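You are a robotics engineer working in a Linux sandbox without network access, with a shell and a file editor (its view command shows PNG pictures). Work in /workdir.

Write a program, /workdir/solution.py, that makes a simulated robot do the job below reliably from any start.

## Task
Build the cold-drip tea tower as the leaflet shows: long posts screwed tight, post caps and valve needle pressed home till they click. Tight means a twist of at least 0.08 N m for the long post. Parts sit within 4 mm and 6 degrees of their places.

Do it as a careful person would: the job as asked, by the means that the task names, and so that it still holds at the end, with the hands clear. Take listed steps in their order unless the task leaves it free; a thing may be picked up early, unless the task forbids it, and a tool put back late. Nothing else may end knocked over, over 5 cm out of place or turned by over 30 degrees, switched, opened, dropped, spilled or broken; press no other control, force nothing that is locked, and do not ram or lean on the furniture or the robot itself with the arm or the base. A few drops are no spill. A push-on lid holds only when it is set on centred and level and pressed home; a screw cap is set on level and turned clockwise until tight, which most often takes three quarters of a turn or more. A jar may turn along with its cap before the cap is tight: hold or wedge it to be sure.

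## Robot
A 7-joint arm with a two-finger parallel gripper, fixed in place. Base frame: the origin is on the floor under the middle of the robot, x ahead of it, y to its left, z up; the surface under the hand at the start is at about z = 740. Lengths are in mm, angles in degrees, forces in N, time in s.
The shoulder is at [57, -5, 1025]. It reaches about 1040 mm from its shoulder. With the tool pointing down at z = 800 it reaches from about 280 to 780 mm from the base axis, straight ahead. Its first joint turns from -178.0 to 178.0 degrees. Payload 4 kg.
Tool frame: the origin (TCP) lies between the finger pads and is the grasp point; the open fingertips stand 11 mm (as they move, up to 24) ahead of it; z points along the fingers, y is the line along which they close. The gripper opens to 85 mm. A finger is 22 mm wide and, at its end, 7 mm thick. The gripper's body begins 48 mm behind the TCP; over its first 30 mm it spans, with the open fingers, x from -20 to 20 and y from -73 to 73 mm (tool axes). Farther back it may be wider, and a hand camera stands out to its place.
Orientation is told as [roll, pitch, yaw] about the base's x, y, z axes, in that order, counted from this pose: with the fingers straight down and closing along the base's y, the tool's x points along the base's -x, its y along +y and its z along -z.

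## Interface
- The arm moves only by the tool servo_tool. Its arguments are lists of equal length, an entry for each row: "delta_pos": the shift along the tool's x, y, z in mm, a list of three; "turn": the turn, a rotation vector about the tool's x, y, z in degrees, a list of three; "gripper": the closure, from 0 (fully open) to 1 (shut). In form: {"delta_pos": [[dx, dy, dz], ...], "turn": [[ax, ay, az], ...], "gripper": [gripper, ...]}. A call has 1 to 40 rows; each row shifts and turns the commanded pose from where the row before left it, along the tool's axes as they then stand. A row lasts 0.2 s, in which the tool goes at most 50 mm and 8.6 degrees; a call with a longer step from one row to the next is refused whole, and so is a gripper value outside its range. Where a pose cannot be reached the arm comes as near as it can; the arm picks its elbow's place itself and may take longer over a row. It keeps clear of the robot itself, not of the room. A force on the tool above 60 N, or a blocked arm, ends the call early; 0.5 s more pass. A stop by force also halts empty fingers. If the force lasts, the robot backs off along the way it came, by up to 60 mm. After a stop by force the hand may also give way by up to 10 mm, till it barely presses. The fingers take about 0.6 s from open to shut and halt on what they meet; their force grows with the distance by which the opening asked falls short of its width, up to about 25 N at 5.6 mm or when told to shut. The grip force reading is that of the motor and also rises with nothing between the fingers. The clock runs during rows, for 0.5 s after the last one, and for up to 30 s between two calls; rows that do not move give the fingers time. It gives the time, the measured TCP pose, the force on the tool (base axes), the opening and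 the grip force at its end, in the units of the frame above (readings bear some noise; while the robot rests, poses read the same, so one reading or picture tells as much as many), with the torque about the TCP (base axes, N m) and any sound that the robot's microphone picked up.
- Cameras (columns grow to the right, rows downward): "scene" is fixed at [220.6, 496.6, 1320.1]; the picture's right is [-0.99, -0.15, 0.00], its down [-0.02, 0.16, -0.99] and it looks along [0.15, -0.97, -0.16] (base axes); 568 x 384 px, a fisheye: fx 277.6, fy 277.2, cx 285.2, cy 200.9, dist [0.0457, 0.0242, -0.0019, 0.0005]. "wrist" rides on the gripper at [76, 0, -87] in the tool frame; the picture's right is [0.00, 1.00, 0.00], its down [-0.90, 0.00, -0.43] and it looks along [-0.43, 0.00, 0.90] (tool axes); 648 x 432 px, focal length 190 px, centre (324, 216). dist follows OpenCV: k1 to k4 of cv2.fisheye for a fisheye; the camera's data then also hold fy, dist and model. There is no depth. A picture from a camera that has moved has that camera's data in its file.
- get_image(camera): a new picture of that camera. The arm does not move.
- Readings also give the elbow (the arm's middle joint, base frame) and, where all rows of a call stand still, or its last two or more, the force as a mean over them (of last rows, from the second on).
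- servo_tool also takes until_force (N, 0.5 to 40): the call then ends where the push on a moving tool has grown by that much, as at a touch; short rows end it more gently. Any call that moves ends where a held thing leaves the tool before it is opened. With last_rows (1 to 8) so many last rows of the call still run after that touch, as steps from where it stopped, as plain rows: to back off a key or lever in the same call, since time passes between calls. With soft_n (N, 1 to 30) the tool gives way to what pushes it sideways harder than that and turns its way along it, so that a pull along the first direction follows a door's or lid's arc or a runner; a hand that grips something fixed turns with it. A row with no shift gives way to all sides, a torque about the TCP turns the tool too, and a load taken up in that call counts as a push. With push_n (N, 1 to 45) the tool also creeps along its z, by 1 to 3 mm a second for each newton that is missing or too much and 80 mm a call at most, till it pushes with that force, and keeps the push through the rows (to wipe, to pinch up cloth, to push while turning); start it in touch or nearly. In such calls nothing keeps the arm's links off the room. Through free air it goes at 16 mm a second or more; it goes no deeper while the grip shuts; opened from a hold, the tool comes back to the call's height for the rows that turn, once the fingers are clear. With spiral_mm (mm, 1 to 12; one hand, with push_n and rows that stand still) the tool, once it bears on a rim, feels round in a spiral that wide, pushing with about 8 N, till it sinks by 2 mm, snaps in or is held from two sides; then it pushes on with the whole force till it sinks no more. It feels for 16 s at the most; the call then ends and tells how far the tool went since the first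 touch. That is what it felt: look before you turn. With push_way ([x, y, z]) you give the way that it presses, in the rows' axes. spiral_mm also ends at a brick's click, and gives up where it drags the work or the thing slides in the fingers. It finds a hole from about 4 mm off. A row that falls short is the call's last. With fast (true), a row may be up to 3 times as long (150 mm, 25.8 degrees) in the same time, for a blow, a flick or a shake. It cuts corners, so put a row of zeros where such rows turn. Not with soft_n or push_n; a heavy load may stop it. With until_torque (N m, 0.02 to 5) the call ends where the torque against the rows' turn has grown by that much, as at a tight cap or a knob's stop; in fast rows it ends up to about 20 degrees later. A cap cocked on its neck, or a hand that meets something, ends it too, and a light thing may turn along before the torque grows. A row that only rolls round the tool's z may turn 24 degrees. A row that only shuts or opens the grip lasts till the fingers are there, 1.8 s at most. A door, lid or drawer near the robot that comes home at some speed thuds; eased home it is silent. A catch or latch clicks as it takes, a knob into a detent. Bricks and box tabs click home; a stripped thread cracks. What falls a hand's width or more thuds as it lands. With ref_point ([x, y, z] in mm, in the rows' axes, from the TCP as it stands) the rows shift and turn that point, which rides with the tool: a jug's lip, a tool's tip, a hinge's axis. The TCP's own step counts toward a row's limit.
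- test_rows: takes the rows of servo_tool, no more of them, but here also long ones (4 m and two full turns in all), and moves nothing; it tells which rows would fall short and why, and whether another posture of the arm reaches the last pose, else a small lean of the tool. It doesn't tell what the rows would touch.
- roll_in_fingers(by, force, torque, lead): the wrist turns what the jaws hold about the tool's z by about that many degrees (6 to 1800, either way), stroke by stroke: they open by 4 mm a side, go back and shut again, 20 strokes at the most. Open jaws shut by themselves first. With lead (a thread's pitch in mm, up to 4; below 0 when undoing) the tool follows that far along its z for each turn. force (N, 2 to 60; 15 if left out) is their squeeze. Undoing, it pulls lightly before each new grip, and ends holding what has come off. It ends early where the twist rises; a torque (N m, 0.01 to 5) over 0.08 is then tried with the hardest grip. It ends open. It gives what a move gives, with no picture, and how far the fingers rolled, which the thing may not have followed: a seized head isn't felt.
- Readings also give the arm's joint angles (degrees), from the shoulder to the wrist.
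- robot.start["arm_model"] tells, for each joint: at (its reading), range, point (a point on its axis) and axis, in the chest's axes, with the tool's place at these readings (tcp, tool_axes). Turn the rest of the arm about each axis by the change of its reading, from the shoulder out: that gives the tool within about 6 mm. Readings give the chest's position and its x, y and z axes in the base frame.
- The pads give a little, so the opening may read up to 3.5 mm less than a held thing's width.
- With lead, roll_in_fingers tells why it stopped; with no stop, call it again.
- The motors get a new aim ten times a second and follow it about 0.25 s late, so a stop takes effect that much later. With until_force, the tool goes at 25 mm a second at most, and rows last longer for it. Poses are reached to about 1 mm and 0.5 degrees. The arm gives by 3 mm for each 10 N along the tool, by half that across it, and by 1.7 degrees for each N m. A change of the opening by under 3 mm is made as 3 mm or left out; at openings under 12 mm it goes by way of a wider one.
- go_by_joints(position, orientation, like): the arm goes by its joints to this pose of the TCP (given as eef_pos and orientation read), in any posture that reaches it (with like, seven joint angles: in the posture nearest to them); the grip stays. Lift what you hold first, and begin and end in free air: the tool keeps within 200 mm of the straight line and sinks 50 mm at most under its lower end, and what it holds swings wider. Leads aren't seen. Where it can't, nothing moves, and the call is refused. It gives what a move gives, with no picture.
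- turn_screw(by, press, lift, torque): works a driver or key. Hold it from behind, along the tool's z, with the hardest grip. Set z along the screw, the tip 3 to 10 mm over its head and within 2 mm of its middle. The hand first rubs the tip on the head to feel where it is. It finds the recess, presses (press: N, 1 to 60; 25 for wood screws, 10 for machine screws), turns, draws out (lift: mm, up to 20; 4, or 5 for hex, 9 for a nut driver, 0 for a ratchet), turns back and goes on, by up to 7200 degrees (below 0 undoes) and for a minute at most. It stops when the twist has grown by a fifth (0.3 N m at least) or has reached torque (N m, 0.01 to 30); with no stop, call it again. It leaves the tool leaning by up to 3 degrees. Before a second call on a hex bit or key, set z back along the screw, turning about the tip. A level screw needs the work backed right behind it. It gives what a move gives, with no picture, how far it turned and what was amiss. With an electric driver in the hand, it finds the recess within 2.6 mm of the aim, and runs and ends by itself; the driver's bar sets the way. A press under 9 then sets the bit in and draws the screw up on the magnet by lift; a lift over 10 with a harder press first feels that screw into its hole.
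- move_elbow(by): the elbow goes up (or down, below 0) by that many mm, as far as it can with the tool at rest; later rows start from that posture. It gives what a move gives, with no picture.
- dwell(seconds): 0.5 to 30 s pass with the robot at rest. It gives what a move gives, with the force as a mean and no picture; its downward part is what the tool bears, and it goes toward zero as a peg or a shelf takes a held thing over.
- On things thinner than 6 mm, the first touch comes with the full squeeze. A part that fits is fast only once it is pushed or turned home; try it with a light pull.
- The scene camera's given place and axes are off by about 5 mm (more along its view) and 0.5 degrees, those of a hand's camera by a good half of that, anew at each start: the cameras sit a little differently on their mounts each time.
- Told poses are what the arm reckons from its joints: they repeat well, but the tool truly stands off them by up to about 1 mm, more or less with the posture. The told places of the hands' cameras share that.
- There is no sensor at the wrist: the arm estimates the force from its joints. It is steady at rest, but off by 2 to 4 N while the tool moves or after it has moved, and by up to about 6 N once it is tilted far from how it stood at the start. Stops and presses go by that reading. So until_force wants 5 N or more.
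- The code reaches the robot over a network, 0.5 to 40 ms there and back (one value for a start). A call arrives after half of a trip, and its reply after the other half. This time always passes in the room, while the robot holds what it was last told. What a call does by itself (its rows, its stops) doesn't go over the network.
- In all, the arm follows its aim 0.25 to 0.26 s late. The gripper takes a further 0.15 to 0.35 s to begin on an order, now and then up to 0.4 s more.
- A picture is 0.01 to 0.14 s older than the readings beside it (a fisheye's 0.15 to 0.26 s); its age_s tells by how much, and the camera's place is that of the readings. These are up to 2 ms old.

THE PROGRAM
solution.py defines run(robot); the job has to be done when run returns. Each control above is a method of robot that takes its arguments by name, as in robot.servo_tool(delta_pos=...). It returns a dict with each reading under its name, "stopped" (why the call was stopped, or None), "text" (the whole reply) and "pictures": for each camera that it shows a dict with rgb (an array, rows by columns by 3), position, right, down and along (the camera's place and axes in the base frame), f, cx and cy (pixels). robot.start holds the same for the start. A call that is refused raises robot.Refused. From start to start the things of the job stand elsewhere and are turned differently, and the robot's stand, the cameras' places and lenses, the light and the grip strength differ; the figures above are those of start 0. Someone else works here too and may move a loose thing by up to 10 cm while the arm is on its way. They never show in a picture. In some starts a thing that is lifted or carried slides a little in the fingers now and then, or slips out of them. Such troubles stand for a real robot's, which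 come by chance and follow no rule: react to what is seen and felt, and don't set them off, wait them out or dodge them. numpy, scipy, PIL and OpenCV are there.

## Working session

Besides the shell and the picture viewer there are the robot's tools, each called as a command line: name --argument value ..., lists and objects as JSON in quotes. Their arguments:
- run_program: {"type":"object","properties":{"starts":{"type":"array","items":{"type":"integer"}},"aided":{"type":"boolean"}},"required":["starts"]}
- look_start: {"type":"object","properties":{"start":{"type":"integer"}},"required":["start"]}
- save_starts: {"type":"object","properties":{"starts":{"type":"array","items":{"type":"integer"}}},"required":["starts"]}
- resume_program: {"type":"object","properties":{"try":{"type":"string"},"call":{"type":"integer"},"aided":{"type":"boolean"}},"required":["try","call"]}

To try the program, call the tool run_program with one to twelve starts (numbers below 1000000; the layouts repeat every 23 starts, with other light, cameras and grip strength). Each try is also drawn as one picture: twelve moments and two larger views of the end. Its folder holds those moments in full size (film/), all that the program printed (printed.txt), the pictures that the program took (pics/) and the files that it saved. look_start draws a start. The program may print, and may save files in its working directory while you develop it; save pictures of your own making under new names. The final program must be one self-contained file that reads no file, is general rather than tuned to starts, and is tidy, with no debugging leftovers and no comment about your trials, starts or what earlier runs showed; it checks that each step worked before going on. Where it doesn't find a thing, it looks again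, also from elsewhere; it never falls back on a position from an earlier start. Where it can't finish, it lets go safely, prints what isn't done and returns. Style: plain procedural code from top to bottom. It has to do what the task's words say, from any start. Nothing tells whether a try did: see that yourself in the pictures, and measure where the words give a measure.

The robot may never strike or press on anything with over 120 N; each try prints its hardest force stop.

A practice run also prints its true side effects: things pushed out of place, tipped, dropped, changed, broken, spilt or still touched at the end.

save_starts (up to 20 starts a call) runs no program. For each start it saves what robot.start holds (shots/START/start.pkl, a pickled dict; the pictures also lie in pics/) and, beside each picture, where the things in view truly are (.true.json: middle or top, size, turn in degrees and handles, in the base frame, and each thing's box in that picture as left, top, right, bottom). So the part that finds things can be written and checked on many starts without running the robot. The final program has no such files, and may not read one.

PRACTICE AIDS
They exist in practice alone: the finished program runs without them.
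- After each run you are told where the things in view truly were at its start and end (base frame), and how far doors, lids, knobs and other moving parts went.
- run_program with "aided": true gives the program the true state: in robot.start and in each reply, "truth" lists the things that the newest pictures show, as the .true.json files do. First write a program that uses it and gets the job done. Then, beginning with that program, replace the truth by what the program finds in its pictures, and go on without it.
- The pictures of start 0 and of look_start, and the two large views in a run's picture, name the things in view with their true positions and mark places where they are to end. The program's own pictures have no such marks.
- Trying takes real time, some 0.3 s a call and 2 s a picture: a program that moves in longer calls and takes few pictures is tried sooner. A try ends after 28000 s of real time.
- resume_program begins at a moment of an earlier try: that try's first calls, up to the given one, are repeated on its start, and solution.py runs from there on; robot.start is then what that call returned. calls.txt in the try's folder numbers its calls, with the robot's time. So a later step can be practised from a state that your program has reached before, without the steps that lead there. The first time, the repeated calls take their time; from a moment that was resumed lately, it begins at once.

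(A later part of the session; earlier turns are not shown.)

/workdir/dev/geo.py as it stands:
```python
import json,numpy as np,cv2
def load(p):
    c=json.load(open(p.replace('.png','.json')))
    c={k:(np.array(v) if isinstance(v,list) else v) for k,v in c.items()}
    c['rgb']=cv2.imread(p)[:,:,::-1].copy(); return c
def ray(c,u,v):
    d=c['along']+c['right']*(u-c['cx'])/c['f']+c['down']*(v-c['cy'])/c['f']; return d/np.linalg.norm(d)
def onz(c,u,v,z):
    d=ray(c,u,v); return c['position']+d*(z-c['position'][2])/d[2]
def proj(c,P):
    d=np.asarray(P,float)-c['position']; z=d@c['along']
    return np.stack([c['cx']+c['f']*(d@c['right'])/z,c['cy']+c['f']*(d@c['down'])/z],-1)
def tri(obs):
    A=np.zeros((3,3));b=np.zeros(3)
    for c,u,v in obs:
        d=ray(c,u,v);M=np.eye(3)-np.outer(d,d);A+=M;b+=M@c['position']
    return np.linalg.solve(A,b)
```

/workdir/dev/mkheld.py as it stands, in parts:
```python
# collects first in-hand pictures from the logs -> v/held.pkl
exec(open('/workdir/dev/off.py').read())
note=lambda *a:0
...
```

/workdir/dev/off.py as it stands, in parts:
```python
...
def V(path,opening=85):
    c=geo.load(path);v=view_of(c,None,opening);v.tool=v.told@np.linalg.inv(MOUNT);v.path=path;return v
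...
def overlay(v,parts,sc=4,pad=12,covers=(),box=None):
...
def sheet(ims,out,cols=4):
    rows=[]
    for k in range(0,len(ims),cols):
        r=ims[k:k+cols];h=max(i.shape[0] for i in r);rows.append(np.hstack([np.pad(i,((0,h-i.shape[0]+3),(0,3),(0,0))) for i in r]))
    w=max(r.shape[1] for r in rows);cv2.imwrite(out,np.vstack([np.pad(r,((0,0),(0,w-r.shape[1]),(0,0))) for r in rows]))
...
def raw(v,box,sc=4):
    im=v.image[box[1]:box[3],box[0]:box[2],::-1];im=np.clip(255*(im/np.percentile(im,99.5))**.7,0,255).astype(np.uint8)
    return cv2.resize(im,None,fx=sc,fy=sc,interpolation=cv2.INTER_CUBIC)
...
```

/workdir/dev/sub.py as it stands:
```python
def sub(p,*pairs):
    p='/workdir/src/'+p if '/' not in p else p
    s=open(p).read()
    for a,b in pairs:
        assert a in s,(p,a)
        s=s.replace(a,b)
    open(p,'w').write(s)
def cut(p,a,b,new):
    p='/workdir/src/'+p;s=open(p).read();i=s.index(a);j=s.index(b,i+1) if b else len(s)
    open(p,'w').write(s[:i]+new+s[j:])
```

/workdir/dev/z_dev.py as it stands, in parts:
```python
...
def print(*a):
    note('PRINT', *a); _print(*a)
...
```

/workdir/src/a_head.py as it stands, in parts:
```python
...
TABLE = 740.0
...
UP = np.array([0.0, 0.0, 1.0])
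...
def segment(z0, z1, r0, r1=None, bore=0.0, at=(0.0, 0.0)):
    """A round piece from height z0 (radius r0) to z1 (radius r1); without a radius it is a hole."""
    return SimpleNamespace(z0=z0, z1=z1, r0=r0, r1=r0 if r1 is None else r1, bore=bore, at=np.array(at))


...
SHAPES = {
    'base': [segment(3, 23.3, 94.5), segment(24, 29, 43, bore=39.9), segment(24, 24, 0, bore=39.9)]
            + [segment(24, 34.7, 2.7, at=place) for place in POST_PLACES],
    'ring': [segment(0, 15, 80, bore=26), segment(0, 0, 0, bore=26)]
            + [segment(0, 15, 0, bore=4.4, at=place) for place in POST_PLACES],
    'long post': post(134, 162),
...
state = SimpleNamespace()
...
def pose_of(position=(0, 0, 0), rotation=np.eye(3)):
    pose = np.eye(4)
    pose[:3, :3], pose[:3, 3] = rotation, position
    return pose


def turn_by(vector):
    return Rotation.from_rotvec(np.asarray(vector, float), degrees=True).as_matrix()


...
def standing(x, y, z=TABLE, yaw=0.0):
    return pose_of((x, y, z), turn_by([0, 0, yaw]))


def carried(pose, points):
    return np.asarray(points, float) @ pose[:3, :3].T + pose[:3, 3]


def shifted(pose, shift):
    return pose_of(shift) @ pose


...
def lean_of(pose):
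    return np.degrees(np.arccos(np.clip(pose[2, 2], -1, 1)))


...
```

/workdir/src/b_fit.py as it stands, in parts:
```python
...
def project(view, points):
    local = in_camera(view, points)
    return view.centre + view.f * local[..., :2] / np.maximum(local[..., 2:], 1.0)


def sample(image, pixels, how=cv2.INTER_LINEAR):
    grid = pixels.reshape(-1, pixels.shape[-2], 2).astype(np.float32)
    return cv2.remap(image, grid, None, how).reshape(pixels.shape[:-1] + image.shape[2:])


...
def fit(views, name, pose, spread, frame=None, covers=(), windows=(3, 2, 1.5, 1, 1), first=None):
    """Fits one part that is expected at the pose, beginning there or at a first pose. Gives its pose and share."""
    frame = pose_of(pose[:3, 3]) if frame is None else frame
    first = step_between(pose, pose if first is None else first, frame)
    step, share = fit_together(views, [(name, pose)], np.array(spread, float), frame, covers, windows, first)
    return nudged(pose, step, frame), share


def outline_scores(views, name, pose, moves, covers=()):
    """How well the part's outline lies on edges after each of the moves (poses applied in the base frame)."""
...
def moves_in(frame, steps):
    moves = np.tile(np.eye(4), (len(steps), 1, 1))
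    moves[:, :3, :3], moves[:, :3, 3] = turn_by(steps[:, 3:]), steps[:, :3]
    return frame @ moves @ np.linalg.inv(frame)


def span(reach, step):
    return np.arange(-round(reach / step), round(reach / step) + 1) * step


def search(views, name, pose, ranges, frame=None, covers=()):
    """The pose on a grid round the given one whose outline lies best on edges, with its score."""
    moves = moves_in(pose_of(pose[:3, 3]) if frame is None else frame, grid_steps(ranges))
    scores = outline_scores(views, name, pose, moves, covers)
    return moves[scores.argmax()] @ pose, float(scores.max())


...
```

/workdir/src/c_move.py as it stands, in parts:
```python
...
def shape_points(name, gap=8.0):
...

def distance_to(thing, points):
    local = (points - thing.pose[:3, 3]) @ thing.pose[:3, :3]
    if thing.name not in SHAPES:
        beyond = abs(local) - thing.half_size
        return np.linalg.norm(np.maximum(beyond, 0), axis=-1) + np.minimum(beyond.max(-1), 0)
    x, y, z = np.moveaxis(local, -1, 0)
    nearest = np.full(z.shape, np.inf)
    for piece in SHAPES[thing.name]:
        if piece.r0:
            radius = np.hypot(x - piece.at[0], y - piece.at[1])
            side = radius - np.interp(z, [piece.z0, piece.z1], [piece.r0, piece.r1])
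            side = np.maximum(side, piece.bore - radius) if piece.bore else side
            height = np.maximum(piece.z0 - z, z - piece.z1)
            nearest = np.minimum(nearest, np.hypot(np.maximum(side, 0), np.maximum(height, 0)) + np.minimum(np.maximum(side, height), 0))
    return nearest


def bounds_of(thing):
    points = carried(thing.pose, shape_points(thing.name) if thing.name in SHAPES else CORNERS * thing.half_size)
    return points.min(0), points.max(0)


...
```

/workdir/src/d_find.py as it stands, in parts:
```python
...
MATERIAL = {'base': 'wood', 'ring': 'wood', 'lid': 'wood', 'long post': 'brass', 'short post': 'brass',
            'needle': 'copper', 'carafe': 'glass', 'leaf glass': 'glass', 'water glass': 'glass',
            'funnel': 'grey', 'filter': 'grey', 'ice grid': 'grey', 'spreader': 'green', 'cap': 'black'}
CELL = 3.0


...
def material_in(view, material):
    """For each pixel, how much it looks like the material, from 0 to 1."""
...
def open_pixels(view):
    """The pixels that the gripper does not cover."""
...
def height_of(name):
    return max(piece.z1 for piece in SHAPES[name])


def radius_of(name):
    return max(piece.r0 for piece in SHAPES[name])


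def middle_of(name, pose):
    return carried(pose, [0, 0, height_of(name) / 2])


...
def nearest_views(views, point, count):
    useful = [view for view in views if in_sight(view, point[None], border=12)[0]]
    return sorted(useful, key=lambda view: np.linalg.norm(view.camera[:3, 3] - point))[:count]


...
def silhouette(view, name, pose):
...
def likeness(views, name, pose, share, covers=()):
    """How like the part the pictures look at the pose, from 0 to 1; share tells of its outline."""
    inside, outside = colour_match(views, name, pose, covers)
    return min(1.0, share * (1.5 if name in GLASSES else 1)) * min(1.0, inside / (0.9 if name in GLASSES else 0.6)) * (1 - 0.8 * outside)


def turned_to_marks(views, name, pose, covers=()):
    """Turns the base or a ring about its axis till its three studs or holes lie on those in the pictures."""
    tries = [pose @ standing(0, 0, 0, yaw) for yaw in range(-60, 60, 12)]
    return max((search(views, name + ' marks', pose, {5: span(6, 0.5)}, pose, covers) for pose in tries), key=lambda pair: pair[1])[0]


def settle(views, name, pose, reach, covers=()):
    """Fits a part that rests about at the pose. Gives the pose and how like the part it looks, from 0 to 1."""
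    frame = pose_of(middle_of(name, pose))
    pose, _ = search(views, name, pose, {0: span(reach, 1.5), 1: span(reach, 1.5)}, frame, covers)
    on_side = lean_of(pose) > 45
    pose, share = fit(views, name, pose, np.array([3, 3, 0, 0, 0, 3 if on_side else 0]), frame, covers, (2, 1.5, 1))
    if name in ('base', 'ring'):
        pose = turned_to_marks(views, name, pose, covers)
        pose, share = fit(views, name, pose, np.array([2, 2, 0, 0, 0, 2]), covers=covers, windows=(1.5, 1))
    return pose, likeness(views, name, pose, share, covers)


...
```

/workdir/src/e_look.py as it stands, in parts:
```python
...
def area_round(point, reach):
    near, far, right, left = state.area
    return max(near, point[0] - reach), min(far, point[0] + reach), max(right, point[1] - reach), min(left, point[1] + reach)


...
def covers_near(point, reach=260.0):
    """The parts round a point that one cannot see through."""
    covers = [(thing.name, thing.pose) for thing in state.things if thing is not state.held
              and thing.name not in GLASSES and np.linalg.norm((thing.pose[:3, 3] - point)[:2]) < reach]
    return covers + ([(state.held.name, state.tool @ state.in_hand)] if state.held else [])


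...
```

run_program --starts '[23,26,49,57]' --aided true

```text
start 23: the program ran to its end; ended at 920 s after 522 calls; force stops 0; side effects: dt shelf0 was dropped, not set down; dt short0 was dropped, not set down; dt long0 was dropped, not set down; dt tank was dropped, not set down; picture: runs/027_start23/film.png
truly, at the start (base frame, mm): tower base middle [523.0, -44.0, 757.0], turned -90.0 degrees; short post middle [465.0, 362.0, 791.0], turned 74.0 degrees; short post middle [513.0, 348.0, 791.0], turned 74.0 degrees; short post middle [561.0, 334.0, 791.0], turned 74.0 degrees; shelf ring middle [401.0, 168.0, 747.0], turned 111.0 degrees; shelf ring middle [627.0, 207.0, 747.0], turned 174.0 degrees; glass carafe middle [765.0, -150.0, 779.0], turned -96.0 degrees; carafe funnel middle [670.0, 52.0, 748.0], turned 20.0 degrees; short leaf glass middle [588.0, -519.0, 776.0], turned -136.0 degrees; tall water glass middle [801.0, -289.0, 787.0], turned 45.0 degrees; stemmed leaf filter middle [442.0, -524.0, 777.0], turned 58.0 degrees; drip spreader middle [464.0, -360.0, 748.0], turned 108.0 degrees; ice grid middle [532.0, -191.0, 773.0], turned 80.0 degrees; wooden lid middle [430.0, -258.0, 748.0], turned -175.0 degrees; long post middle [478.0, 408.0, 827.0], turned 74.0 degrees; post cap middle [672.0, -132.0, 750.0], turned 172.0 degrees
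truly, at the end (base frame, mm): tower base middle [523.0, -44.0, 757.0], turned -90.0 degrees; short post middle [489.0, 312.0, 785.0], turned 74.0 degrees; short post middle [513.0, 348.0, 791.0], turned 74.0 degrees; short post middle [562.0, 335.0, 791.0], turned 81.0 degrees; shelf ring middle [453.0, 120.0, 747.0], turned 124.0 degrees; shelf ring middle [627.0, 207.0, 747.0], turned 174.0 degrees; glass carafe middle [767.0, -152.0, 779.0], turned -94.0 degrees; carafe funnel middle [669.0, 55.0, 748.0], turned 20.0 degrees; short leaf glass middle [586.0, -519.0, 776.0], turned -136.0 degrees; tall water glass middle [631.0, -233.0, 770.0], turned -122.0 degrees; stemmed leaf filter middle [441.0, -601.0, 752.0], turned -24.0 degrees; drip spreader middle [514.0, -214.0, 751.0], turned 130.0 degrees; ice grid middle [535.0, -185.0, 773.0], turned 79.0 degrees; wooden lid middle [428.0, -262.0, 748.0], turned -165.0 degrees; long post middle [516.0, 301.0, 821.0], turned 85.0 degrees; post cap middle [645.0, -51.0, 750.0], turned 179.0 degrees

start 26: the program ran to its end; ended at 1370 s after 775 calls; force stops 0; side effects: none; picture: runs/027_start26/film.png
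truly, at the start (base frame, mm): tower base middle [581.0, -85.0, 757.0], turned -92.0 degrees; short post middle [456.0, 308.0, 791.0], turned 103.0 degrees; short post middle [505.0, 320.0, 791.0], turned 103.0 degrees; short post middle [553.0, 331.0, 791.0], turned 103.0 degrees; shelf ring middle [443.0, 135.0, 747.0], turned 111.0 degrees; shelf ring middle [638.0, 157.0, 747.0], turned 164.0 degrees; glass carafe middle [485.0, -257.0, 779.0], turned 8.0 degrees; carafe funnel middle [383.0, -39.0, 748.0], turned 131.0 degrees; short leaf glass middle [688.0, -249.0, 776.0], turned -61.0 degrees; tall water glass middle [693.0, -571.0, 787.0], turned -22.0 degrees; stemmed leaf filter middle [526.0, -499.0, 777.0], turned 129.0 degrees; drip spreader middle [376.0, -301.0, 748.0], turned -25.0 degrees; ice grid middle [806.0, -227.0, 773.0], turned -99.0 degrees; wooden lid middle [474.0, -416.0, 748.0], turned 77.0 degrees; long post middle [445.0, 355.0, 827.0], turned 103.0 degrees; post cap middle [391.0, -169.0, 750.0], turned 43.0 degrees
truly, at the end (base frame, mm): tower base middle [581.0, -85.0, 757.0], turned -92.0 degrees; short post middle [456.0, 308.0, 791.0], turned 103.0 degrees; short post middle [505.0, 320.0, 791.0], turned 103.0 degrees; short post middle [553.0, 331.0, 791.0], turned 103.0 degrees; shelf ring middle [443.0, 135.0, 747.0], turned 111.0 degrees; shelf ring middle [638.0, 157.0, 747.0], turned 164.0 degrees; glass carafe middle [485.0, -247.0, 779.0], turned 11.0 degrees; carafe funnel middle [415.0, -45.0, 748.0], turned 124.0 degrees; short leaf glass middle [689.0, -249.0, 776.0], turned -64.0 degrees; tall water glass middle [697.0, -604.0, 770.0], turned 5.0 degrees; stemmed leaf filter middle [599.0, -560.0, 752.0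], turned 13.0 degrees; drip spreader middle [375.0, -302.0, 748.0], turned -25.0 degrees; ice grid middle [865.0, -181.0, 756.0], turned -38.0 degrees; wooden lid middle [473.0, -415.0, 748.0], turned 76.0 degrees; long post middle [539.0, 174.0, 821.0], turned 125.0 degrees; post cap middle [452.0, -199.0, 750.0], turned 178.0 degrees

start 49: the program ran to its end; ended at 703 s after 433 calls; force stops 0; side effects: none; picture: runs/027_start49/film.png
truly, at the start (base frame, mm): tower base middle [581.0, -85.0, 757.0], turned -92.0 degrees; short post middle [456.0, 308.0, 791.0], turned 103.0 degrees; short post middle [505.0, 320.0, 791.0], turned 103.0 degrees; short post middle [553.0, 331.0, 791.0], turned 103.0 degrees; shelf ring middle [443.0, 135.0, 747.0], turned 111.0 degrees; shelf ring middle [638.0, 157.0, 747.0], turned 164.0 degrees; glass carafe middle [485.0, -257.0, 779.0], turned 8.0 degrees; carafe funnel middle [383.0, -39.0, 748.0], turned 131.0 degrees; short leaf glass middle [688.0, -249.0, 776.0], turned -61.0 degrees; tall water glass middle [693.0, -571.0, 787.0], turned -22.0 degrees; stemmed leaf filter middle [526.0, -499.0, 777.0], turned 129.0 degrees; drip spreader middle [376.0, -301.0, 748.0], turned -25.0 degrees; ice grid middle [806.0, -227.0, 773.0], turned -99.0 degrees; wooden lid middle [474.0, -416.0, 748.0], turned 77.0 degrees; long post middle [445.0, 355.0, 827.0], turned 103.0 degrees; post cap middle [391.0, -169.0, 750.0], turned 43.0 degrees
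truly, at the end (base frame, mm): tower base middle [581.0, -85.0, 757.0], turned -92.0 degrees; short post middle [456.0, 308.0, 791.0], turned 103.0 degrees; short post middle [505.0, 319.0, 791.0], turned 120.0 degrees; shelf ring middle [435.0, 85.0, 747.0], turned 111.0 degrees; shelf ring middle [638.0, 157.0, 747.0], turned 164.0 degrees; glass carafe middle [486.0, -253.0, 779.0], turned 10.0 degrees; carafe funnel middle [383.0, -39.0, 748.0], turned 131.0 degrees; short leaf glass middle [727.0, -298.0, 767.0], turned -122.0 degrees; tall water glass middle [748.0, -140.0, 770.0], turned -107.0 degrees; stemmed leaf filter middle [591.0, -512.0, 752.0], turned 62.0 degrees; drip spreader middle [488.0, -174.0, 748.0], turned -5.0 degrees; ice grid middle [798.0, -227.0, 773.0], turned -110.0 degrees; wooden lid middle [479.0, -412.0, 748.0], turned 79.0 degrees; long post middle [445.0, 355.0, 827.0], turned 103.0 degrees; post cap middle [391.0, -169.0, 750.0], turned 43.0 degrees; long post middle [494.0, 366.0, 827.0], turned 103.0 degrees

start 57: the program ran to its end; ended at 772 s after 446 calls; force stops 0; side effects: dt long0 was dropped, not set down; dt short1 was dropped, not set down; dt tank was dropped, not set down; dt chamber was dropped, not set down; picture: runs/027_start57/film.png
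truly, at the start (base frame, mm): tower base middle [433.0, 70.0, 757.0], turned -84.0 degrees; short post middle [456.0, 471.0, 791.0], turned 77.0 degrees; short post middle [505.0, 460.0, 791.0], turned 77.0 degrees; short post middle [553.0, 448.0, 791.0], turned 77.0 degrees; shelf ring middle [349.0, 292.0, 747.0], turned 110.0 degrees; shelf ring middle [572.0, 292.0, 747.0], turned -165.0 degrees; glass carafe middle [508.0, -99.0, 779.0], turned -102.0 degrees; carafe funnel middle [407.0, -165.0, 748.0], turned -39.0 degrees; short leaf glass middle [663.0, 49.0, 776.0], turned -9.0 degrees; tall water glass middle [311.0, -167.0, 787.0], turned 94.0 degrees; stemmed leaf filter middle [687.0, -200.0, 777.0], turned -6.0 degrees; drip spreader middle [545.0, -434.0, 748.0], turned -146.0 degrees; ice grid middle [353.0, -373.0, 773.0], turned -44.0 degrees; wooden lid middle [272.0, -28.0, 748.0], turned -131.0 degrees; long post middle [467.0, 518.0, 827.0], turned 77.0 degrees; long post middle [516.0, 506.0, 827.0], turned 77.0 degrees
truly, at the end (base frame, mm): tower base middle [433.0, 70.0, 757.0], turned -84.0 degrees; short post middle [462.0, 350.0, 748.0], turned 105.0 degrees; short post middle [442.0, 190.0, 785.0], turned 91.0 degrees; short post middle [553.0, 448.0, 791.0], turned 77.0 degrees; shelf ring middle [349.0, 292.0, 747.0], turned 110.0 degrees; shelf ring middle [544.0, 229.0, 777.0], turned -174.0 degrees; glass carafe middle [501.0, -62.0, 779.0], turned -98.0 degrees; carafe funnel middle [435.0, -73.0, 748.0], turned -48.0 degrees; short leaf glass middle [603.0, 141.0, 766.0], turned 76.0 degrees; tall water glass middle [313.0, -113.0, 768.0], turned 164.0 degrees; stemmed leaf filter middle [579.0, -52.0, 752.0], turned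 -6.0 degrees; drip spreader middle [567.0, -208.0, 766.0], turned -133.0 degrees; ice grid middle [356.0, -406.0, 756.0], turned -20.0 degrees; wooden lid middle [294.0, -43.0, 748.0], turned -136.0 degrees; long post middle [462.0, 618.0, 748.0], turned -124.0 degrees; long post middle [421.0, 342.0, 760.0], turned 63.0 degrees
```

```bash
cd /workdir; for f in runs/027*/log.txt; do echo $f; grep "NOTE\|left the" $f | sed 's/NOTE //; s/  */ /g; s/\.0//g' | cut -c1-170; done
```

```text
runs/027_start23/log.txt
[63] DROP needle carry from [416. 372.] at [ 534. 31. 1030.] -> []
[88] DROP cap lift from [ 342. -304.] at [ 343. -301. 851.] -> []
[113] DROP carafe lift from [ 765. -154.] at [ 765. -149. 791.] -> [([767, -152, 779], 0), ([767, -152, 779], 0)]
[138] DROP leaf glass lift from [ 588. -524.] at [ 589. -519. 800.] -> [([586, -519, 776], 0), ([586, -519, 776], 0)]
[162] DROP long post lift from [525. 391.] at [526. 395. 825.] -> []
[187] DROP spreader carry from [ 465. -364.] at [ 529. -139. 927.] -> [([514, -214, 751], 8), ([514, -214, 751], 8)]
[289] trouble ice grid not found: needle, spreader
[315] DROP short post lift from [560. 331.] at [562. 336. 817.] -> [([562, 335, 791], 0), ([562, 335, 791], 0)]
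[342] DROP short post carry from [464. 359.] at [502. 260. 895.] -> [([489, 312, 785], 0), ([562, 335, 791], 0)]
[367] DROP water glass carry from [ 801. -292.] at [ 566. -67. 1001.] -> [([631, -233, 770], 90), ([631, -233, 770], 90)]
[392] DROP filter carry from [ 443. -529.] at [ 460. -501. 858.] -> [([441, -601, 752], 104), ([441, -601, 752], 104)]
[416] DROP lid lift from [ 430. -262.] at [ 430. -259. 852.] -> [([428, -262, 748], 0), ([428, -262, 748], 0)]
[446] DROP cap carry from [ 672. -136.] at [628. -85. 893.] -> [([645, -51, 750], 90), ([645, -51, 750], 90)]
[471] DROP long post carry from [477. 405.] at [526. 225. 888.] -> [([516, 301, 821], 0), ([516, 301, 821], 0)]
[497] DROP ring carry from [402. 168.] at [488. 61. 944.] -> [([453, 120, 747], 0), ([453, 120, 747], 0)]
[522] DROP funnel lift from [669. 49.] at [670. 52. 855.] -> [([669, 55, 748], 0), ([669, 55, 748], 0)]
runs/027_start26/log.txt
[63] DROP long post carry from [445. 350.] at [548. 116. 862.] -> [([539, 174, 821], 0), ([539, 174, 821], 0)]
[173] trouble water glass something was moved
[197] DROP ice grid lift from [ 807. -231.] at [ 807. -226. 799.] -> [([865, -181, 756], 106), ([865, -181, 756], 106)]
[197] no way short post
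[197] no way ring
[222] DROP cap carry from [ 391. -174.] at [ 483. -105. 942.] -> [([470, -211, 750], 125), ([470, -211, 750], 125)]
[246] DROP lid lift from [ 475. -421.] at [ 474. -415. 852.] -> [([473, -415, 748], 0), ([473, -415, 748], 0)]
[271] DROP spreader lift from [ 377. -306.] at [ 377. -301. 850.] -> [([375, -302, 748], 0), ([375, -302, 748], 0)]
[298] DROP cap carry from [ 392. -130.] at [ 534. -42. 1001.] -> [([470, -211, 750], 125), ([470, -211, 750], 125)]
[322] DROP leaf glass lift from [ 688. -249.] at [ 688. -248. 802.] -> [([689, -249, 776], 0), ([689, -249, 776], 0)]
[346] DROP carafe lift from [ 485. -262.] at [ 485. -257. 792.] -> [([485, -247, 779], 0), ([485, -247, 779], 0)]
[372] DROP funnel carry from [382. -39.] at [497. -63. 856.] -> [([415, -45, 748], 0), ([415, -45, 748], 0)]
[372] no way short post
[547] trouble needle not found: ice grid, cap
[572] DROP filter carry from [ 527. -503.] at [ 560. -423. 870.] -> [([599, -560, 752], 104), ([599, -560, 752], 104)]
[775] trouble long post not found: filter, ice grid, cap
runs/027_start49/log.txt
[45] trouble ring the fingers met something
[79] DROP short post lift from [506. 311.] at [505. 315. 819.] -> [([456, 308, 791], 0), ([553, 331, 791], 0)]
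[105] DROP spreader carry from [ 378. -309.] at [ 540. -156. 933.] -> [([488, -174, 748], 180), ([488, -174, 748], 180)]
[105] no way short post
[141] trouble long post something was moved
[151] trouble funnel something was moved
[175] DROP ice grid lift from [ 807. -234.] at [ 806. -228. 799.] -> [([798, -227, 773], 0), ([798, -227, 773], 0)]
[223] trouble long post something was moved
[248] DROP carafe lift from [ 486. -265.] at [ 486. -259. 792.] -> [([486, -253, 779], 0), ([486, -253, 779], 0)]
[258] trouble cap something was moved
[283] DROP cap carry from [ 390. -128.] at [484. -82. 948.] -> []
[325] trouble needle something was moved
[351] DROP leaf glass carry from [ 688. -250.] at [ 677. -226. 871.] -> [([691, -250, 776], 0), ([691, -250, 776], 0)]
[376] DROP lid lift from [ 475. -423.] at [ 474. -417. 851.] -> [([479, -412, 748], 0), ([479, -412, 748], 0)]
[401] DROP filter lift from [ 528. -506.] at [ 527. -499. 794.] -> [([591, -512, 752], 104), ([591, -512, 752], 104)]
[433] DROP water glass carry from [ 694. -578.] at [ 616. -141. 998.] -> [([748, -140, 770], 90), ([748, -140, 770], 90)]
runs/027_start57/log.txt
[64] DROP funnel carry from [ 407. -166.] at [441. -10. 857.] -> [([434, -74, 748], 0), ([434, -74, 748], 0)]
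[91] DROP ice grid carry from [ 353. -374.] at [ 412. -288. 908.] -> [([356, -406, 756], 106), ([356, -406, 756], 106)]
[117] DROP long post carry from [467. 517.] at [479. 432. 878.] -> [([462, 618, 748], 90), ([462, 618, 748], 90)]
[142] DROP needle lift from [408. 482.] at [407. 483. 786.] -> []
[168] DROP short post carry from [456. 471.] at [464. 386. 891.] -> [([465, 341, 748], 90), ([465, 341, 748], 90)]
[194] DROP lid carry from [272. -28.] at [334. -5. 936.] -> [([298, -48, 748], 0), ([298, -48, 748], 0)]
[219] DROP spreader carry from [ 545. -435.] at [ 561. -164. 917.] -> [([567, -208, 766], 0), ([567, -208, 766], 0)]
[244] DROP short post carry from [505. 459.] at [407. 140. 936.] -> [([465, 341, 748], 90), ([442, 190, 785], 0)]
[269] DROP leaf glass carry from [663. 48.] at [561. 64. 894.] -> [([604, 143, 767], 84), ([604, 143, 767], 84)]
[294] DROP cap lift from [730. -14.] at [729. -13. 850.] -> [([708, -1, 750], 180), ([708, -1, 750], 180)]
[319] DROP carafe carry from [508. -99.] at [473. 4. 865.] -> [([501, -62, 779], 0), ([501, -62, 779], 0)]
[344] DROP water glass carry from [ 311. -168.] at [426. 21. 993.] -> [([313, -113, 768], 90), ([313, -113, 768], 90)]
[370] DROP filter carry from [ 687. -201.] at [550. -6. 909.] -> [([579, -52, 752], 104), ([579, -52, 752], 104)]
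[396] DROP long post carry from [516. 505.] at [469. 243. 871.] -> [([462, 618, 748], 90), ([422, 341, 760], 82)]
[421] DROP ring carry from [572. 292.] at [515. 164. 898.] -> [([544, 229, 777], 23), ([544, 229, 777], 23)]
[446] DROP cap lift from [ 277. -263.] at [ 277. -263. 850.] -> []
```

```bash
cd /workdir; cat >> dev/off.py <<'E'
def DROPS(prefix='027'):
    out=[]
    for d in sorted(glob.glob(f'/workdir/runs/{prefix}*/drops.pkl')):
        run=d.split('/')[-2];L,mount,hue,area=pickle.load(open(d,'rb'))
        files=sorted(glob.glob(f'/workdir/runs/{run}/pics/*wrist.png'));P=np.array([json.load(open(f[:-4]+'.json'))['position'] for f in files])
        for x in L:
            x['files']=[files[np.linalg.norm(P-t[0][:3,3],axis=1).argmin()] for t in x['views']]
            x.update(run=run,mount=mount,hue=hue,area=area);out.append(SimpleNamespace(**x))
    return out
def USE(d):
    state.mount,state.table_hue,state.area,state.things,state.fixtures,state.held=d.mount,d.hue,d.area,list(d.things),[f for f in d.fixtures],None
    return [V(f) for f in d.files]
E
cat > dev/q.py <<'E'
exec(open('/workdir/dev/off.py').read())
D=DROPS();ims=[]
for k,d in enumerate(D):
    if d.truth and d.name in('carafe','lid','funnel','leaf glass') : continue
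    if d.truth and d.truth[-1]['tilt']==0 and d.name not in ('spreader',):continue
    if len(ims)>=20:break
    v=USE(d)[2];im=cv2.resize(raw(v,(74,0,574,400),1),None,fx=.8,fy=.8,interpolation=cv2.INTER_AREA);cv2.putText(im,f'{k} {d.name}',(5,15),0,.6,(0,0,255),2);ims.append(im)
sheet(ims,'v/a.png',5);print(len(D))
E
python dev/q.py
```

```text
50
```

View /workdir/v/a.png

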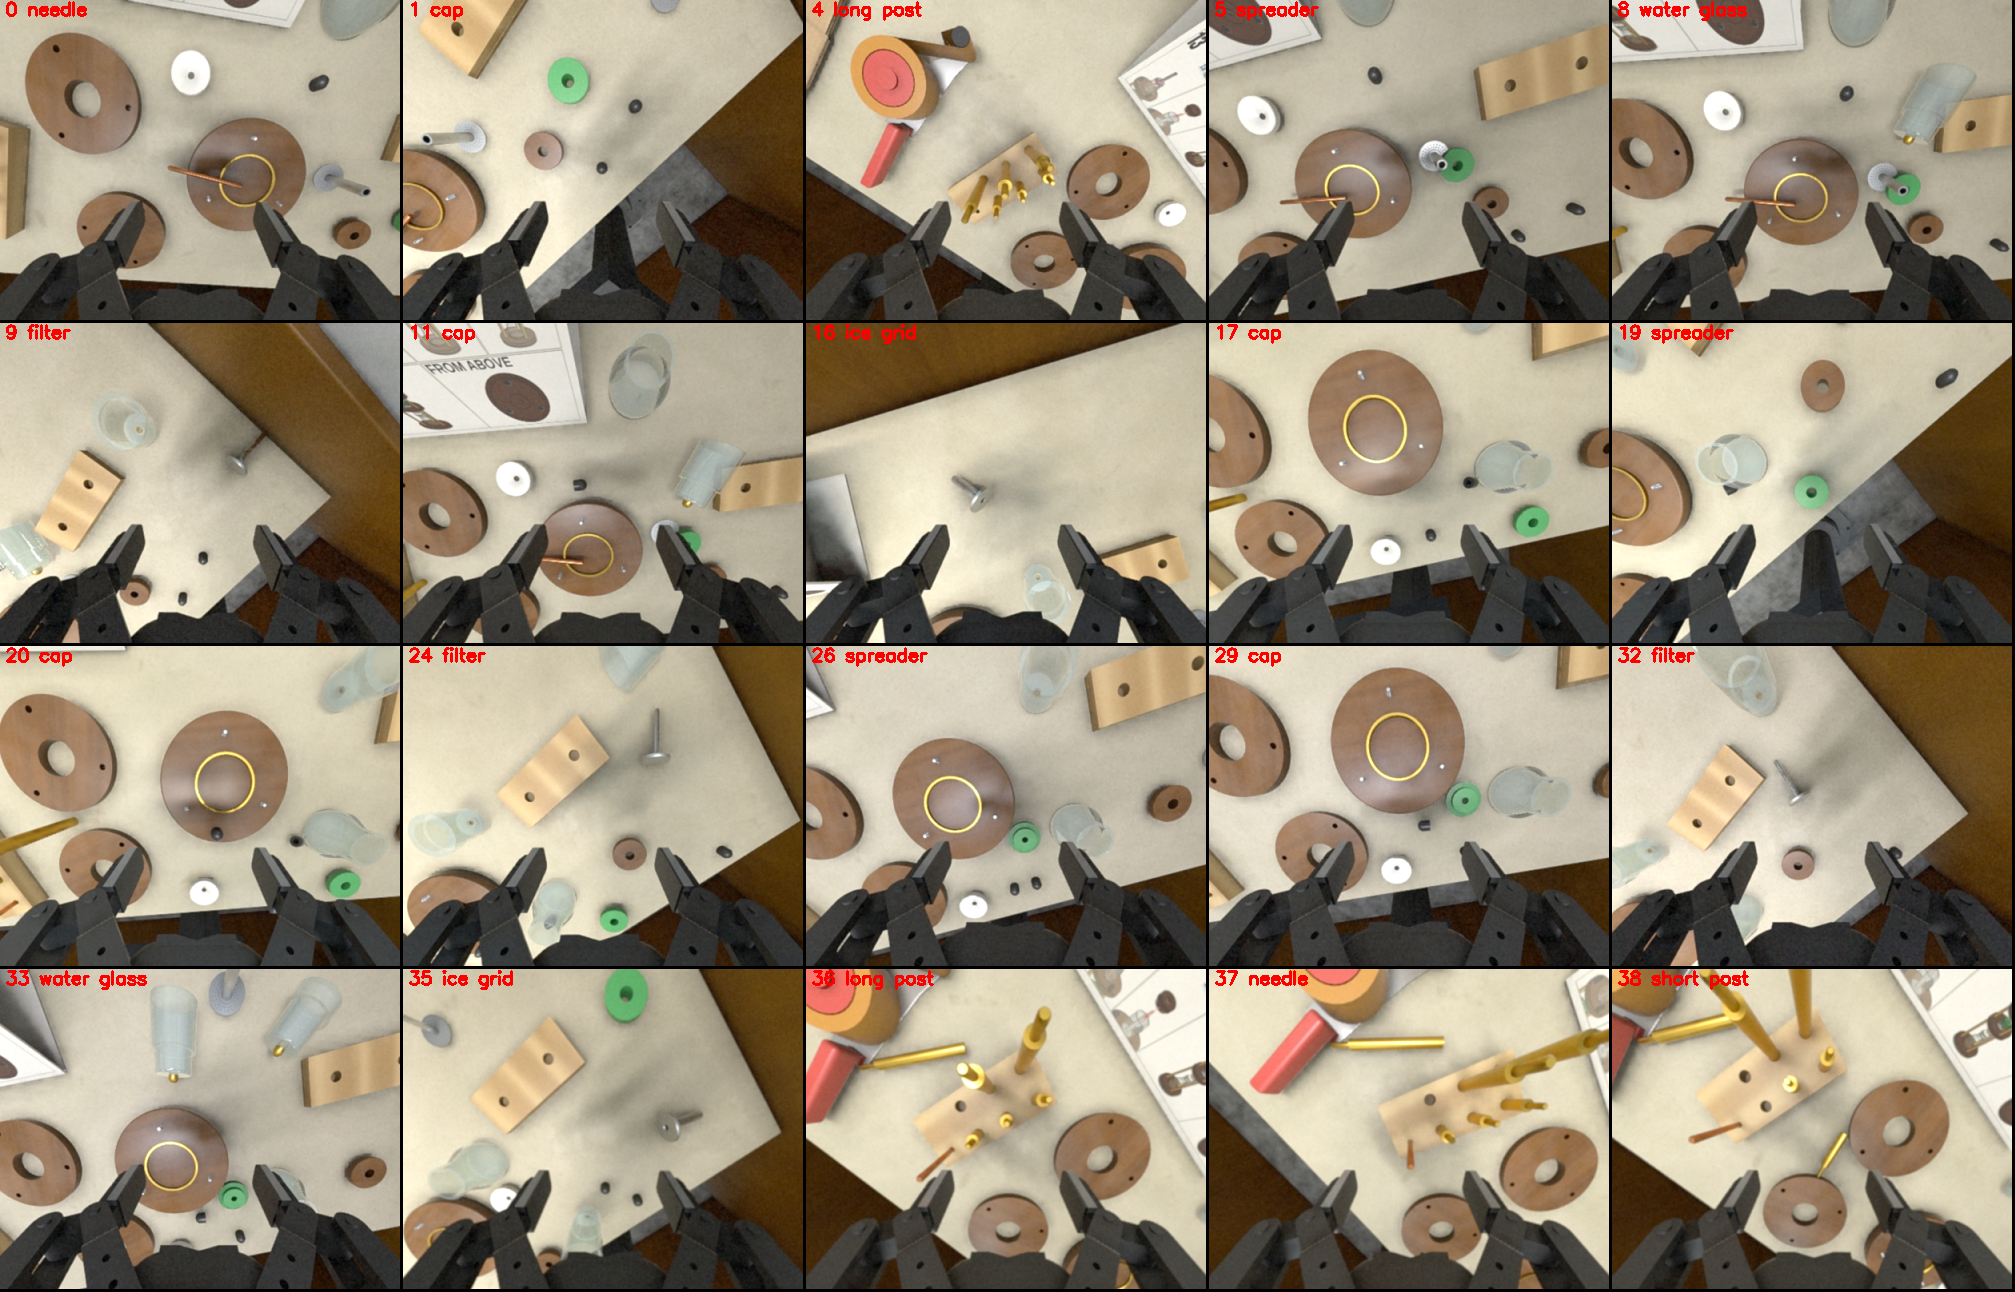

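```bash
cd /workdir; cat > src/d_more.py <<'E'


# ---------------------------------------------------------------- finding a part that has fallen

def solid_points(name, grown, count):
    """Points spread over the part's surface after it is grown or shrunk, relative to its middle."""
    solid = [segment(piece.z0, piece.z1, piece.r0, piece.r1, piece.bore * (name == 'ring')) for piece in SHAPES[name]]
    reach = np.array([radius_of(name), radius_of(name), height_of(name) / 2]) + 8
    points = np.random.default_rng(0).uniform(-reach, reach, (60000, 3))
    distance = distance_to_shape(solid, points + [0, 0, height_of(name) / 2])
    return points[np.argsort(abs(distance - grown))[:count]]


def stray_material(views, name, area):
    """How much each cell of the space over the area shows the part's material where no known part accounts for it."""
    top = max([TABLE + 100] + [bounds_of(part)[1][2] + 40 for part in state.things if part.built])
    points = np.stack(np.meshgrid(np.arange(*area[:2], CELL), np.arange(*area[2:], CELL), np.arange(TABLE - 6, top, CELL), indexing='ij'), -1)
    flat = points.reshape(len(points), -1, 3).astype(np.float32)
    total, weights = np.zeros((2, *flat.shape[:2]), np.float32)
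    for view in views:
        free = open_pixels(view).copy()
        for thing in state.things:
            if MATERIAL[thing.name] == MATERIAL[name]:
                free[cv2.dilate(silhouette(view, thing.name, thing.pose), np.ones((4, 4))) > 0] = 0
        seen = sample(np.dstack([free * material_in(view, MATERIAL[name]), free]).astype(np.float32), project(view, flat))
        total, weights = total + seen[..., 0], weights + seen[..., 1]
    values = (total / (weights + 0.7)).reshape(points.shape[:3]) * (points[..., 2] > TABLE)
    return points, np.pad(values[1:-1, 1:-1, 1:-1], 1)


def climb(scores_of, pose, middle, reach, turn):
    """Improves a pose by ever smaller random moves about the part's middle. Gives it with its score."""
    random = np.random.default_rng(0)
    for shrink in 0.72 ** np.arange(7):
        steps = np.r_[np.zeros((1, 6)), random.normal(size=(120, 6)) * shrink * [reach, reach, reach, turn, turn, 0]]
        moves = moves_in(pose @ pose_of(middle), steps)
        scores = scores_of(pose, moves)
        pose = moves[scores.argmax()] @ pose
    return pose, float(scores.max())


def rough_poses(views, name, area, count):
    """The poses, at any tilt, in which the part best fills the stray material."""
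    points, values = stray_material(views, name, area)
    middle = height_of(name) / 2 * UP
    inner, outer = solid_points(name, -2.0, 70) + middle, solid_points(name, 5.0, 70) + middle
    probes, weights = np.r_[inner, outer], np.r_[np.ones(70), np.full(70, -0.8)] / 70

    def filling(pose, moves):
        poses = moves @ pose
        cells = np.round((probes @ poses[:, :3, :3].transpose(0, 2, 1) + poses[:, None, :3, 3] - points[0, 0, 0]) / CELL).astype(int)
        return values[tuple(np.moveaxis(np.clip(cells, 0, np.array(values.shape) - 1), -1, 0))] @ weights

    spots = points[values > 0.5]
    for thing in state.fixtures[1:]:
        spots = spots[distance_to(thing, spots) > (0 if thing.name == 'leaflet' else -40)]
    if not len(spots):
        return []
    random = np.random.default_rng(0)
    poses = np.tile(np.eye(4), (40000, 1, 1))
    poses[:, :3, :3] = Rotation.from_quat(random.normal(size=(len(poses), 4))).as_matrix()
    poses[:, :3, 3] = random.choice(spots, len(poses)) - (poses[:, :3, :3] @ random.choice(inner, len(poses))[..., None])[..., 0]
    turn = np.degrees(5 / max(radius_of(name), height_of(name) / 2))
    found = [climb(filling, pose, middle, 4, turn) for pose in distinct(name, poses[np.argsort(-filling(np.eye(4), poses))[:1500]], 30)]
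    found.sort(key=lambda pair: -pair[1])
    state.rough = found  # dev
    return distinct(name, [pose for pose, score in found if score > max(0.12, 0.6 * found[0][1])], count)


def distinct(name, poses, count):
    """The first poses that differ clearly from each other."""
    kept = []
    for pose in poses:
        if len(kept) < count and not any(abs(pose[:3, 2] @ other[:3, 2]) > 0.96 and np.linalg.norm(middle_of(name, pose) - middle_of(name, other)) < 12
                                         for other in kept):
            kept.append(pose)
    return kept


def resting(name, x, y, tilt, yaw):
    """A part on the table with its middle over x, y and its top tilted toward the yaw."""
    pose = standing(0, 0, 0, yaw) @ pose_of(rotation=turn_by([0, tilt, 0]))
    lowest = carried(pose, shape_points(name, 2.0))[:, 2].min()
    return shifted(pose, [*(np.array([x, y]) - middle_of(name, pose)[:2]), TABLE - lowest])


def heading_of(pose):
    return np.degrees(np.arctan2(pose[1, 2], pose[0, 2]))


def gap_under(name, pose):
    points = carried(pose, shape_points(name, 4.0))
    return min(distance_to(thing, points).min() for thing in state.things + state.fixtures[:1])


def fallen_options(views, name, area):
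    """Poses in which a fallen part may rest, on the table or on other things, with how like the part each looks."""
    middle, size = height_of(name) / 2 * UP, max(radius_of(name), height_of(name) / 2)
    over = pose_of(2 * middle, turn_by([180, 0, 0]))
    options, seen = [], []
    for rough in rough_poses(views, name, area, 5):
        covers = [(other, pose) for other, pose in covers_near(middle_of(name, rough), 200)]
        for pose in (rough, rough @ over):
            if name == 'ring' and lean_of(pose) > 90:
                continue
            free, _ = climb(lambda at, moves: outline_scores(views, name, at, moves, covers), pose, middle, 2, np.degrees(3 / size))
            if name == 'ring':
                free = turned_to_marks(views, name, free, covers)
            free, share = fit(views, name, free, [3, 3, 3, 5, 5, 2 * (name == 'ring')], free @ pose_of(middle), covers, (2, 1.5, 1, 1))
            gap = gap_under(name, free)
            options.append((free, likeness(views, name, free, share, covers) - min(0.2, 0.04 + 0.03 * max(gap - 1.5, -gap - 1.5, 0))))
            for tilt in RESTS[name]:
                x, y, z = middle_of(name, pose)
                flat = resting(name, x, y, tilt, heading_of(free))
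                if abs(tilt - lean_of(pose)) < 35 and abs(middle_of(name, flat)[2] - z) < 20:
                    ranges = {0: span(6, 2), 1: span(6, 2), 5: span(np.degrees(6 / size), np.degrees(1.5 / size)) * (0 < tilt < 180)}
                    flat, _ = search(views, name, flat, ranges, pose_of(middle_of(name, flat)), covers)
                    options.append(settle(views, name, flat, 1.5, covers))
    return sorted((SimpleNamespace(name=name, pose=pose, likeness=alike, built=False) for pose, alike in options), key=lambda option: -option.likeness)
E
python - <<'E'
exec(open('/workdir/dev/sub.py').read())
sub('c_move.py',("""    x, y, z = np.moveaxis(local, -1, 0)
    nearest = np.full(z.shape, np.inf)
    for piece in SHAPES[thing.name]:
        if piece.r0:
            radius = np.hypot(x - piece.at[0], y - piece.at[1])
            side = radius - np.interp(z, [piece.z0, piece.z1], [piece.r0, piece.r1])
            side = np.maximum(side, piece.bore - radius) if piece.bore else side
            height = np.maximum(piece.z0 - z, z - piece.z1)
            nearest = np.minimum(nearest, np.hypot(np.maximum(side, 0), np.maximum(height, 0)) + np.minimum(np.maximum(side, height), 0))
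    return nearest
""","""    return distance_to_shape(SHAPES[thing.name], local)
"""),("def distance_to(thing, points):","""def distance_to_shape(shape, points):
    x, y, z = np.moveaxis(points, -1, 0)
    nearest = np.full(z.shape, np.inf)
    for piece in shape:
        if piece.r0:
            radius = np.hypot(x - piece.at[0], y - piece.at[1])
            side = radius - np.interp(z, [piece.z0, piece.z1], [piece.r0, piece.r1])
            side = np.maximum(side, piece.bore - radius) if piece.bore else side
            height = np.maximum(piece.z0 - z, z - piece.z1)
            nearest = np.minimum(nearest, np.hypot(np.maximum(side, 0), np.maximum(height, 0)) + np.minimum(np.maximum(side, height), 0))
    return nearest


def distance_to(thing, points):"""))
sub('d_find.py',("CELL = 3.0\n","""# The tilts at which a part can rest on the table.
RESTS = {'ring': (0,), 'long post': (0, 90), 'short post': (0, 90), 'needle': (90,), 'cap': (0, 90, 125, 180),
         'carafe': (0, 90, 106.6, 180), 'leaf glass': (0, 83.7, 180), 'water glass': (0, 90, 180), 'funnel': (0, 180),
         'spreader': (0, 180), 'lid': (0, 180), 'filter': (0, 104), 'ice grid': (0, 106)}
CELL = 3.0
"""),("on_side = lean_of(pose) > 45\n","on_side = 10 < lean_of(pose) < 170\n"))
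E
cat > dev/fall.py <<'E'
exec(open('/workdir/dev/off.py').read())
import time
from multiprocessing import Pool
D=DROPS(sys.argv[1]);note=lambda *a:0
sel=[k for k,d in enumerate(D) if len(sys.argv)<3 or str(k) in sys.argv[2:] or d.name in sys.argv[2:]]
def one(k):
    d=D[k];views=USE(d);t=time.process_time()
    state.fixtures=[f for f in state.fixtures]
    for e in D[:k]:
        pass
    O=fallen_options(views,d.name,area_round(d.at[:3,3],250))
    s=f'{k} {d.name} T'+(str((d.truth[-1]['centre'],d.truth[-1]['tilt'])) if d.truth else '?')
    for o in O[:2]: s+=' | %s t%.0f h%.0f L%.2f'%(middle_of(d.name,o.pose).round(),lean_of(o.pose),heading_of(o.pose),o.likeness)
    ims=[]
    if O:
        v=nearest_views(views,middle_of(d.name,O[0].pose),1) or views
        im=overlay(v[0],[(d.name,O[0].pose)],sc=200,pad=15);cv2.putText(im,str(k),(3,14),0,.5,(255,0,0),2);ims=[im]
    return s.replace('.0','').replace('  ',' ')+' %.0fs'%(time.process_time()-t),ims,O[:1]
cv2.setNumThreads(1)
with Pool(2) as p: R=p.map(one,sel,1)
for s,_,_ in R: print(s)
sheet([i for _,ims,_ in R for i in ims],'v/a.png',10)
pickle.dump({k:r[2] for k,r in zip(sel,R)},open('v/fall.pkl','wb'))
E
OMP_NUM_THREADS=1 OPENBLAS_NUM_THREADS=1 python dev/fall.py 027
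```

```text
0 needle T? | [528. 22. 765.] t89 h81 L0.45 | [529. 22. 769.] t96 h81 L0.44 2s
1 cap T? | [ 345. -301. 753.] t1 h-132 L0.83 | [ 345. -301. 753.] t1 h169 L0.83 3s
2 carafe T([767, -152, 779], 0) | [ 768. -152. 780.] t0 h-23 L0.93 | [ 768. -152. 780.] t0 h11 L0.92 4s
3 leaf glass T([586, -519, 776], 0) | [ 587. -519. 777.] t0 h149 L0.82 | [ 587. -523. 776.] t0 h132 L0.38 3s
4 long post T? | [527. 395. 821.] t0 h146 L0.41 | [526. 394. 823.] t178 h55 L0.38 2s
5 spreader T([514, -214, 751], 8) | [ 515. -215. 758.] t172 h52 L0.81 | [ 515. -214. 753.] t7 h-127 L0.80 3s
6 short post T([562, 335, 791], 0) | [562. 335. 793.] t0 h-89 L0.58 | [562. 335. 793.] t0 h-87 L0.58 2s
7 short post T([562, 335, 791], 0) | [490. 312. 786.] t0 h-130 L0.82 | [490. 312. 787.] t1 h-91 L0.78 2s
8 water glass T([631, -233, 770], 90) | [ 632. -233. 770.] t90 h-33 L0.64 | [ 632. -233. 770.] t90 h-33 L0.62 3s
9 filter T([441, -601, 752], 104) | [ 569. -536. 752.] t104 h-128 L0.12 | [ 597. -503. 777.] t0 h16 L09 2s
10 lid T([428, -262, 748], 0) | [ 430. -263. 750.] t1 h-136 L0.96 | [ 430. -263. 750.] t1 h-137 L0.96 3s
11 cap T([645, -51, 750], 90) | [646. -50. 750.] t90 h-91 L0.89 | [646. -50. 750.] t90 h-91 L0.89 3s
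12 long post T([516, 301, 821], 0) | [564. 336. 761.] t3 h-132 L0.36 | [571. 346. 763.] t16 h-127 L0.21 2s
13 ring T([453, 120, 747], 0) | [454. 120. 748.] t0 h151 L0.88 | [454. 120. 748.] t0 h153 L0.88 3s
14 funnel T([669, 55, 748], 0) | [670. 54. 748.] t0 h170 L0.82 | [670. 54. 749.] t1 h137 L0.79 3s
15 long post T([539, 174, 821], 0) | [539. 174. 822.] t0 h-177 L0.72 | [539. 174. 822.] t0 h-179 L0.71 3s
16 ice grid T([865, -181, 756], 106) | [908. 18. 756.] t106 h8 L0.14 | [893. 19. 756.] t106 h-175 L09 2s
17 cap T([470, -211, 750], 125) | [ 471. -211. 750.] t125 h-112 L0.91 | [ 471. -211. 749.] t129 h-109 L0.88 3s
18 lid T([473, -415, 748], 0) | [ 473. -416. 749.] t0 h-171 L0.98 | [ 473. -416. 749.] t0 h-173 L0.98 3s
19 spreader T([375, -302, 748], 0) | [ 376. -302. 749.] t0 h176 L0.85 | [ 376. -302. 749.] t0 h176 L0.84 3s
20 cap T([470, -211, 750], 125) | [ 471. -211. 750.] t125 h-112 L0.89 | [ 473. -206. 754.] t51 h68 L0.85 3s
21 leaf glass T([689, -249, 776], 0) | [ 689. -248. 794.] t3 h-70 L0.30 | [ 690. -251. 808.] t170 h101 L0.24 3s
22 carafe T([485, -247, 779], 0) | [ 486. -247. 779.] t0 h-50 L0.79 | [ 485. -247. 780.] t1 h-53 L0.77 4s
23 funnel T([415, -45, 748], 0) | [416. -45. 748.] t0 h168 L0.83 | [416. -45. 748.] t2 h173 L0.79 2s
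24 filter T([599, -560, 752], 104) | [ 485. -245. 752.] t104 h-21 L0.22 | [ 484. -251. 752.] t104 h-172 L0.21 2s
25 short post T([553, 331, 791], 0) | [503. 318. 786.] t0 h137 L0.52 | [503. 318. 786.] t0 h125 L0.52 2s
26 spreader T([488, -174, 748], 180) | [ 486. -175. 748.] t180 h31 L0.65 | [ 486. -174. 748.] t180 h24 L0.63 4s
27 ice grid T([798, -227, 773], 0) | [ 795. -227. 773.] t0 h152 L0.42 | [ 796. -224. 773.] t0 h-168 L0.41 2s
28 carafe T([486, -253, 779], 0) | [ 492. -253. 774.] t107 h-14 L0.25 | [ 486. -244. 778.] t90 h91 L0.25 5s
29 cap T? | [ 456. -103. 749.] t90 h80 L0.46 | [ 456. -103. 749.] t90 h86 L0.41 3s
30 leaf glass T([691, -250, 776], 0) | [ 691. -252. 773.] t1 h123 L0.53 | [ 691. -256. 776.] t0 h-92 L0.32 3s
31 lid T([479, -412, 748], 0) | [ 479. -412. 753.] t174 h168 L0.71 | [ 479. -411. 753.] t173 h-174 L0.71 3s
32 filter T([591, -512, 752], 104) | [ 694. -568. 777.] t0 h-126 L0.17 | [ 666. -569. 752.] t104 h-170 L0.11 2s
33 water glass T([748, -140, 770], 90) | [ 749. -141. 770.] t90 h-17 L0.59 | [ 749. -141. 770.] t90 h-16 L0.53 3s
34 funnel T([434, -74, 748], 0) | [434. -74. 748.] t0 h-142 L0.77 | [434. -74. 748.] t0 h-139 L0.77 3s
35 ice grid T([356, -406, 756], 106) | [434. -83. 773.] t0 h-87 L0.22 | [446. -71. 756.] t106 h57 L0.20 2s
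36 long post T([462, 618, 748], 90) | [462. 618. 748.] t90 h146 L0.76 | [462. 618. 748.] t90 h146 L0.76 3s
37 needle T? | [361. 691. 744.] t90 h-175 L0.10 | [361. 691. 744.] t90 h-175 L09 2s
38 short post T([465, 341, 748], 90) | [489. 347. 748.] t90 h15 L0.74 | [489. 347. 748.] t90 h15 L0.73 3s
39 lid T([298, -48, 748], 0) | [298. -48. 750.] t1 h-116 L0.93 | [298. -48. 750.] t1 h-104 L0.93 3s
40 spreader T([567, -208, 766], 0) | [ 567. -208. 767.] t141 h-150 L0.33 | [ 564. -209. 763.] t35 h15 L0.23 2s
41 short post T([442, 190, 785], 0) | [489. 347. 748.] t90 h15 L0.68 | [465. 341. 748.] t90 h-165 L0.63 2s
42 leaf glass T([604, 143, 767], 84) | [604. 143. 768.] t84 h145 L0.61 | [604. 143. 768.] t84 h145 L0.61 4s
43 cap T([708, -1, 750], 180) | [707. -1. 760.] t11 h135 L0.60 | [708. -2. 760.] t3 h175 L0.60 2s
44 carafe T([501, -62, 779], 0) | [501. -61. 780.] t0 h-179 L0.76 | [501. -62. 779.] t0 h-119 L0.75 4s
45 water glass T([313, -113, 768], 90) | [ 313. -113. 768.] t89 h-106 L0.58 | [ 313. -113. 768.] t89 h-106 L0.56 3s
46 filter T([579, -52, 752], 104) | [581. -52. 752.] t104 h89 L0.52 | [580. -51. 758.] t112 h88 L0.41 3s
47 long post T([422, 341, 760], 82) | [447. 328. 756.] t99 h-27 L0.51 | [447. 329. 748.] t90 h-28 L0.49 2s
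48 ring T([544, 229, 777], 23) | [546. 228. 747.] t0 h105 L0.13 | [547. 227. 747.] t0 h124 L0.13 3s
49 cap T? | [ 280. -267. 752.] t1 h-111 L0.92 | [ 280. -267. 752.] t2 h64 L0.91 3s
```

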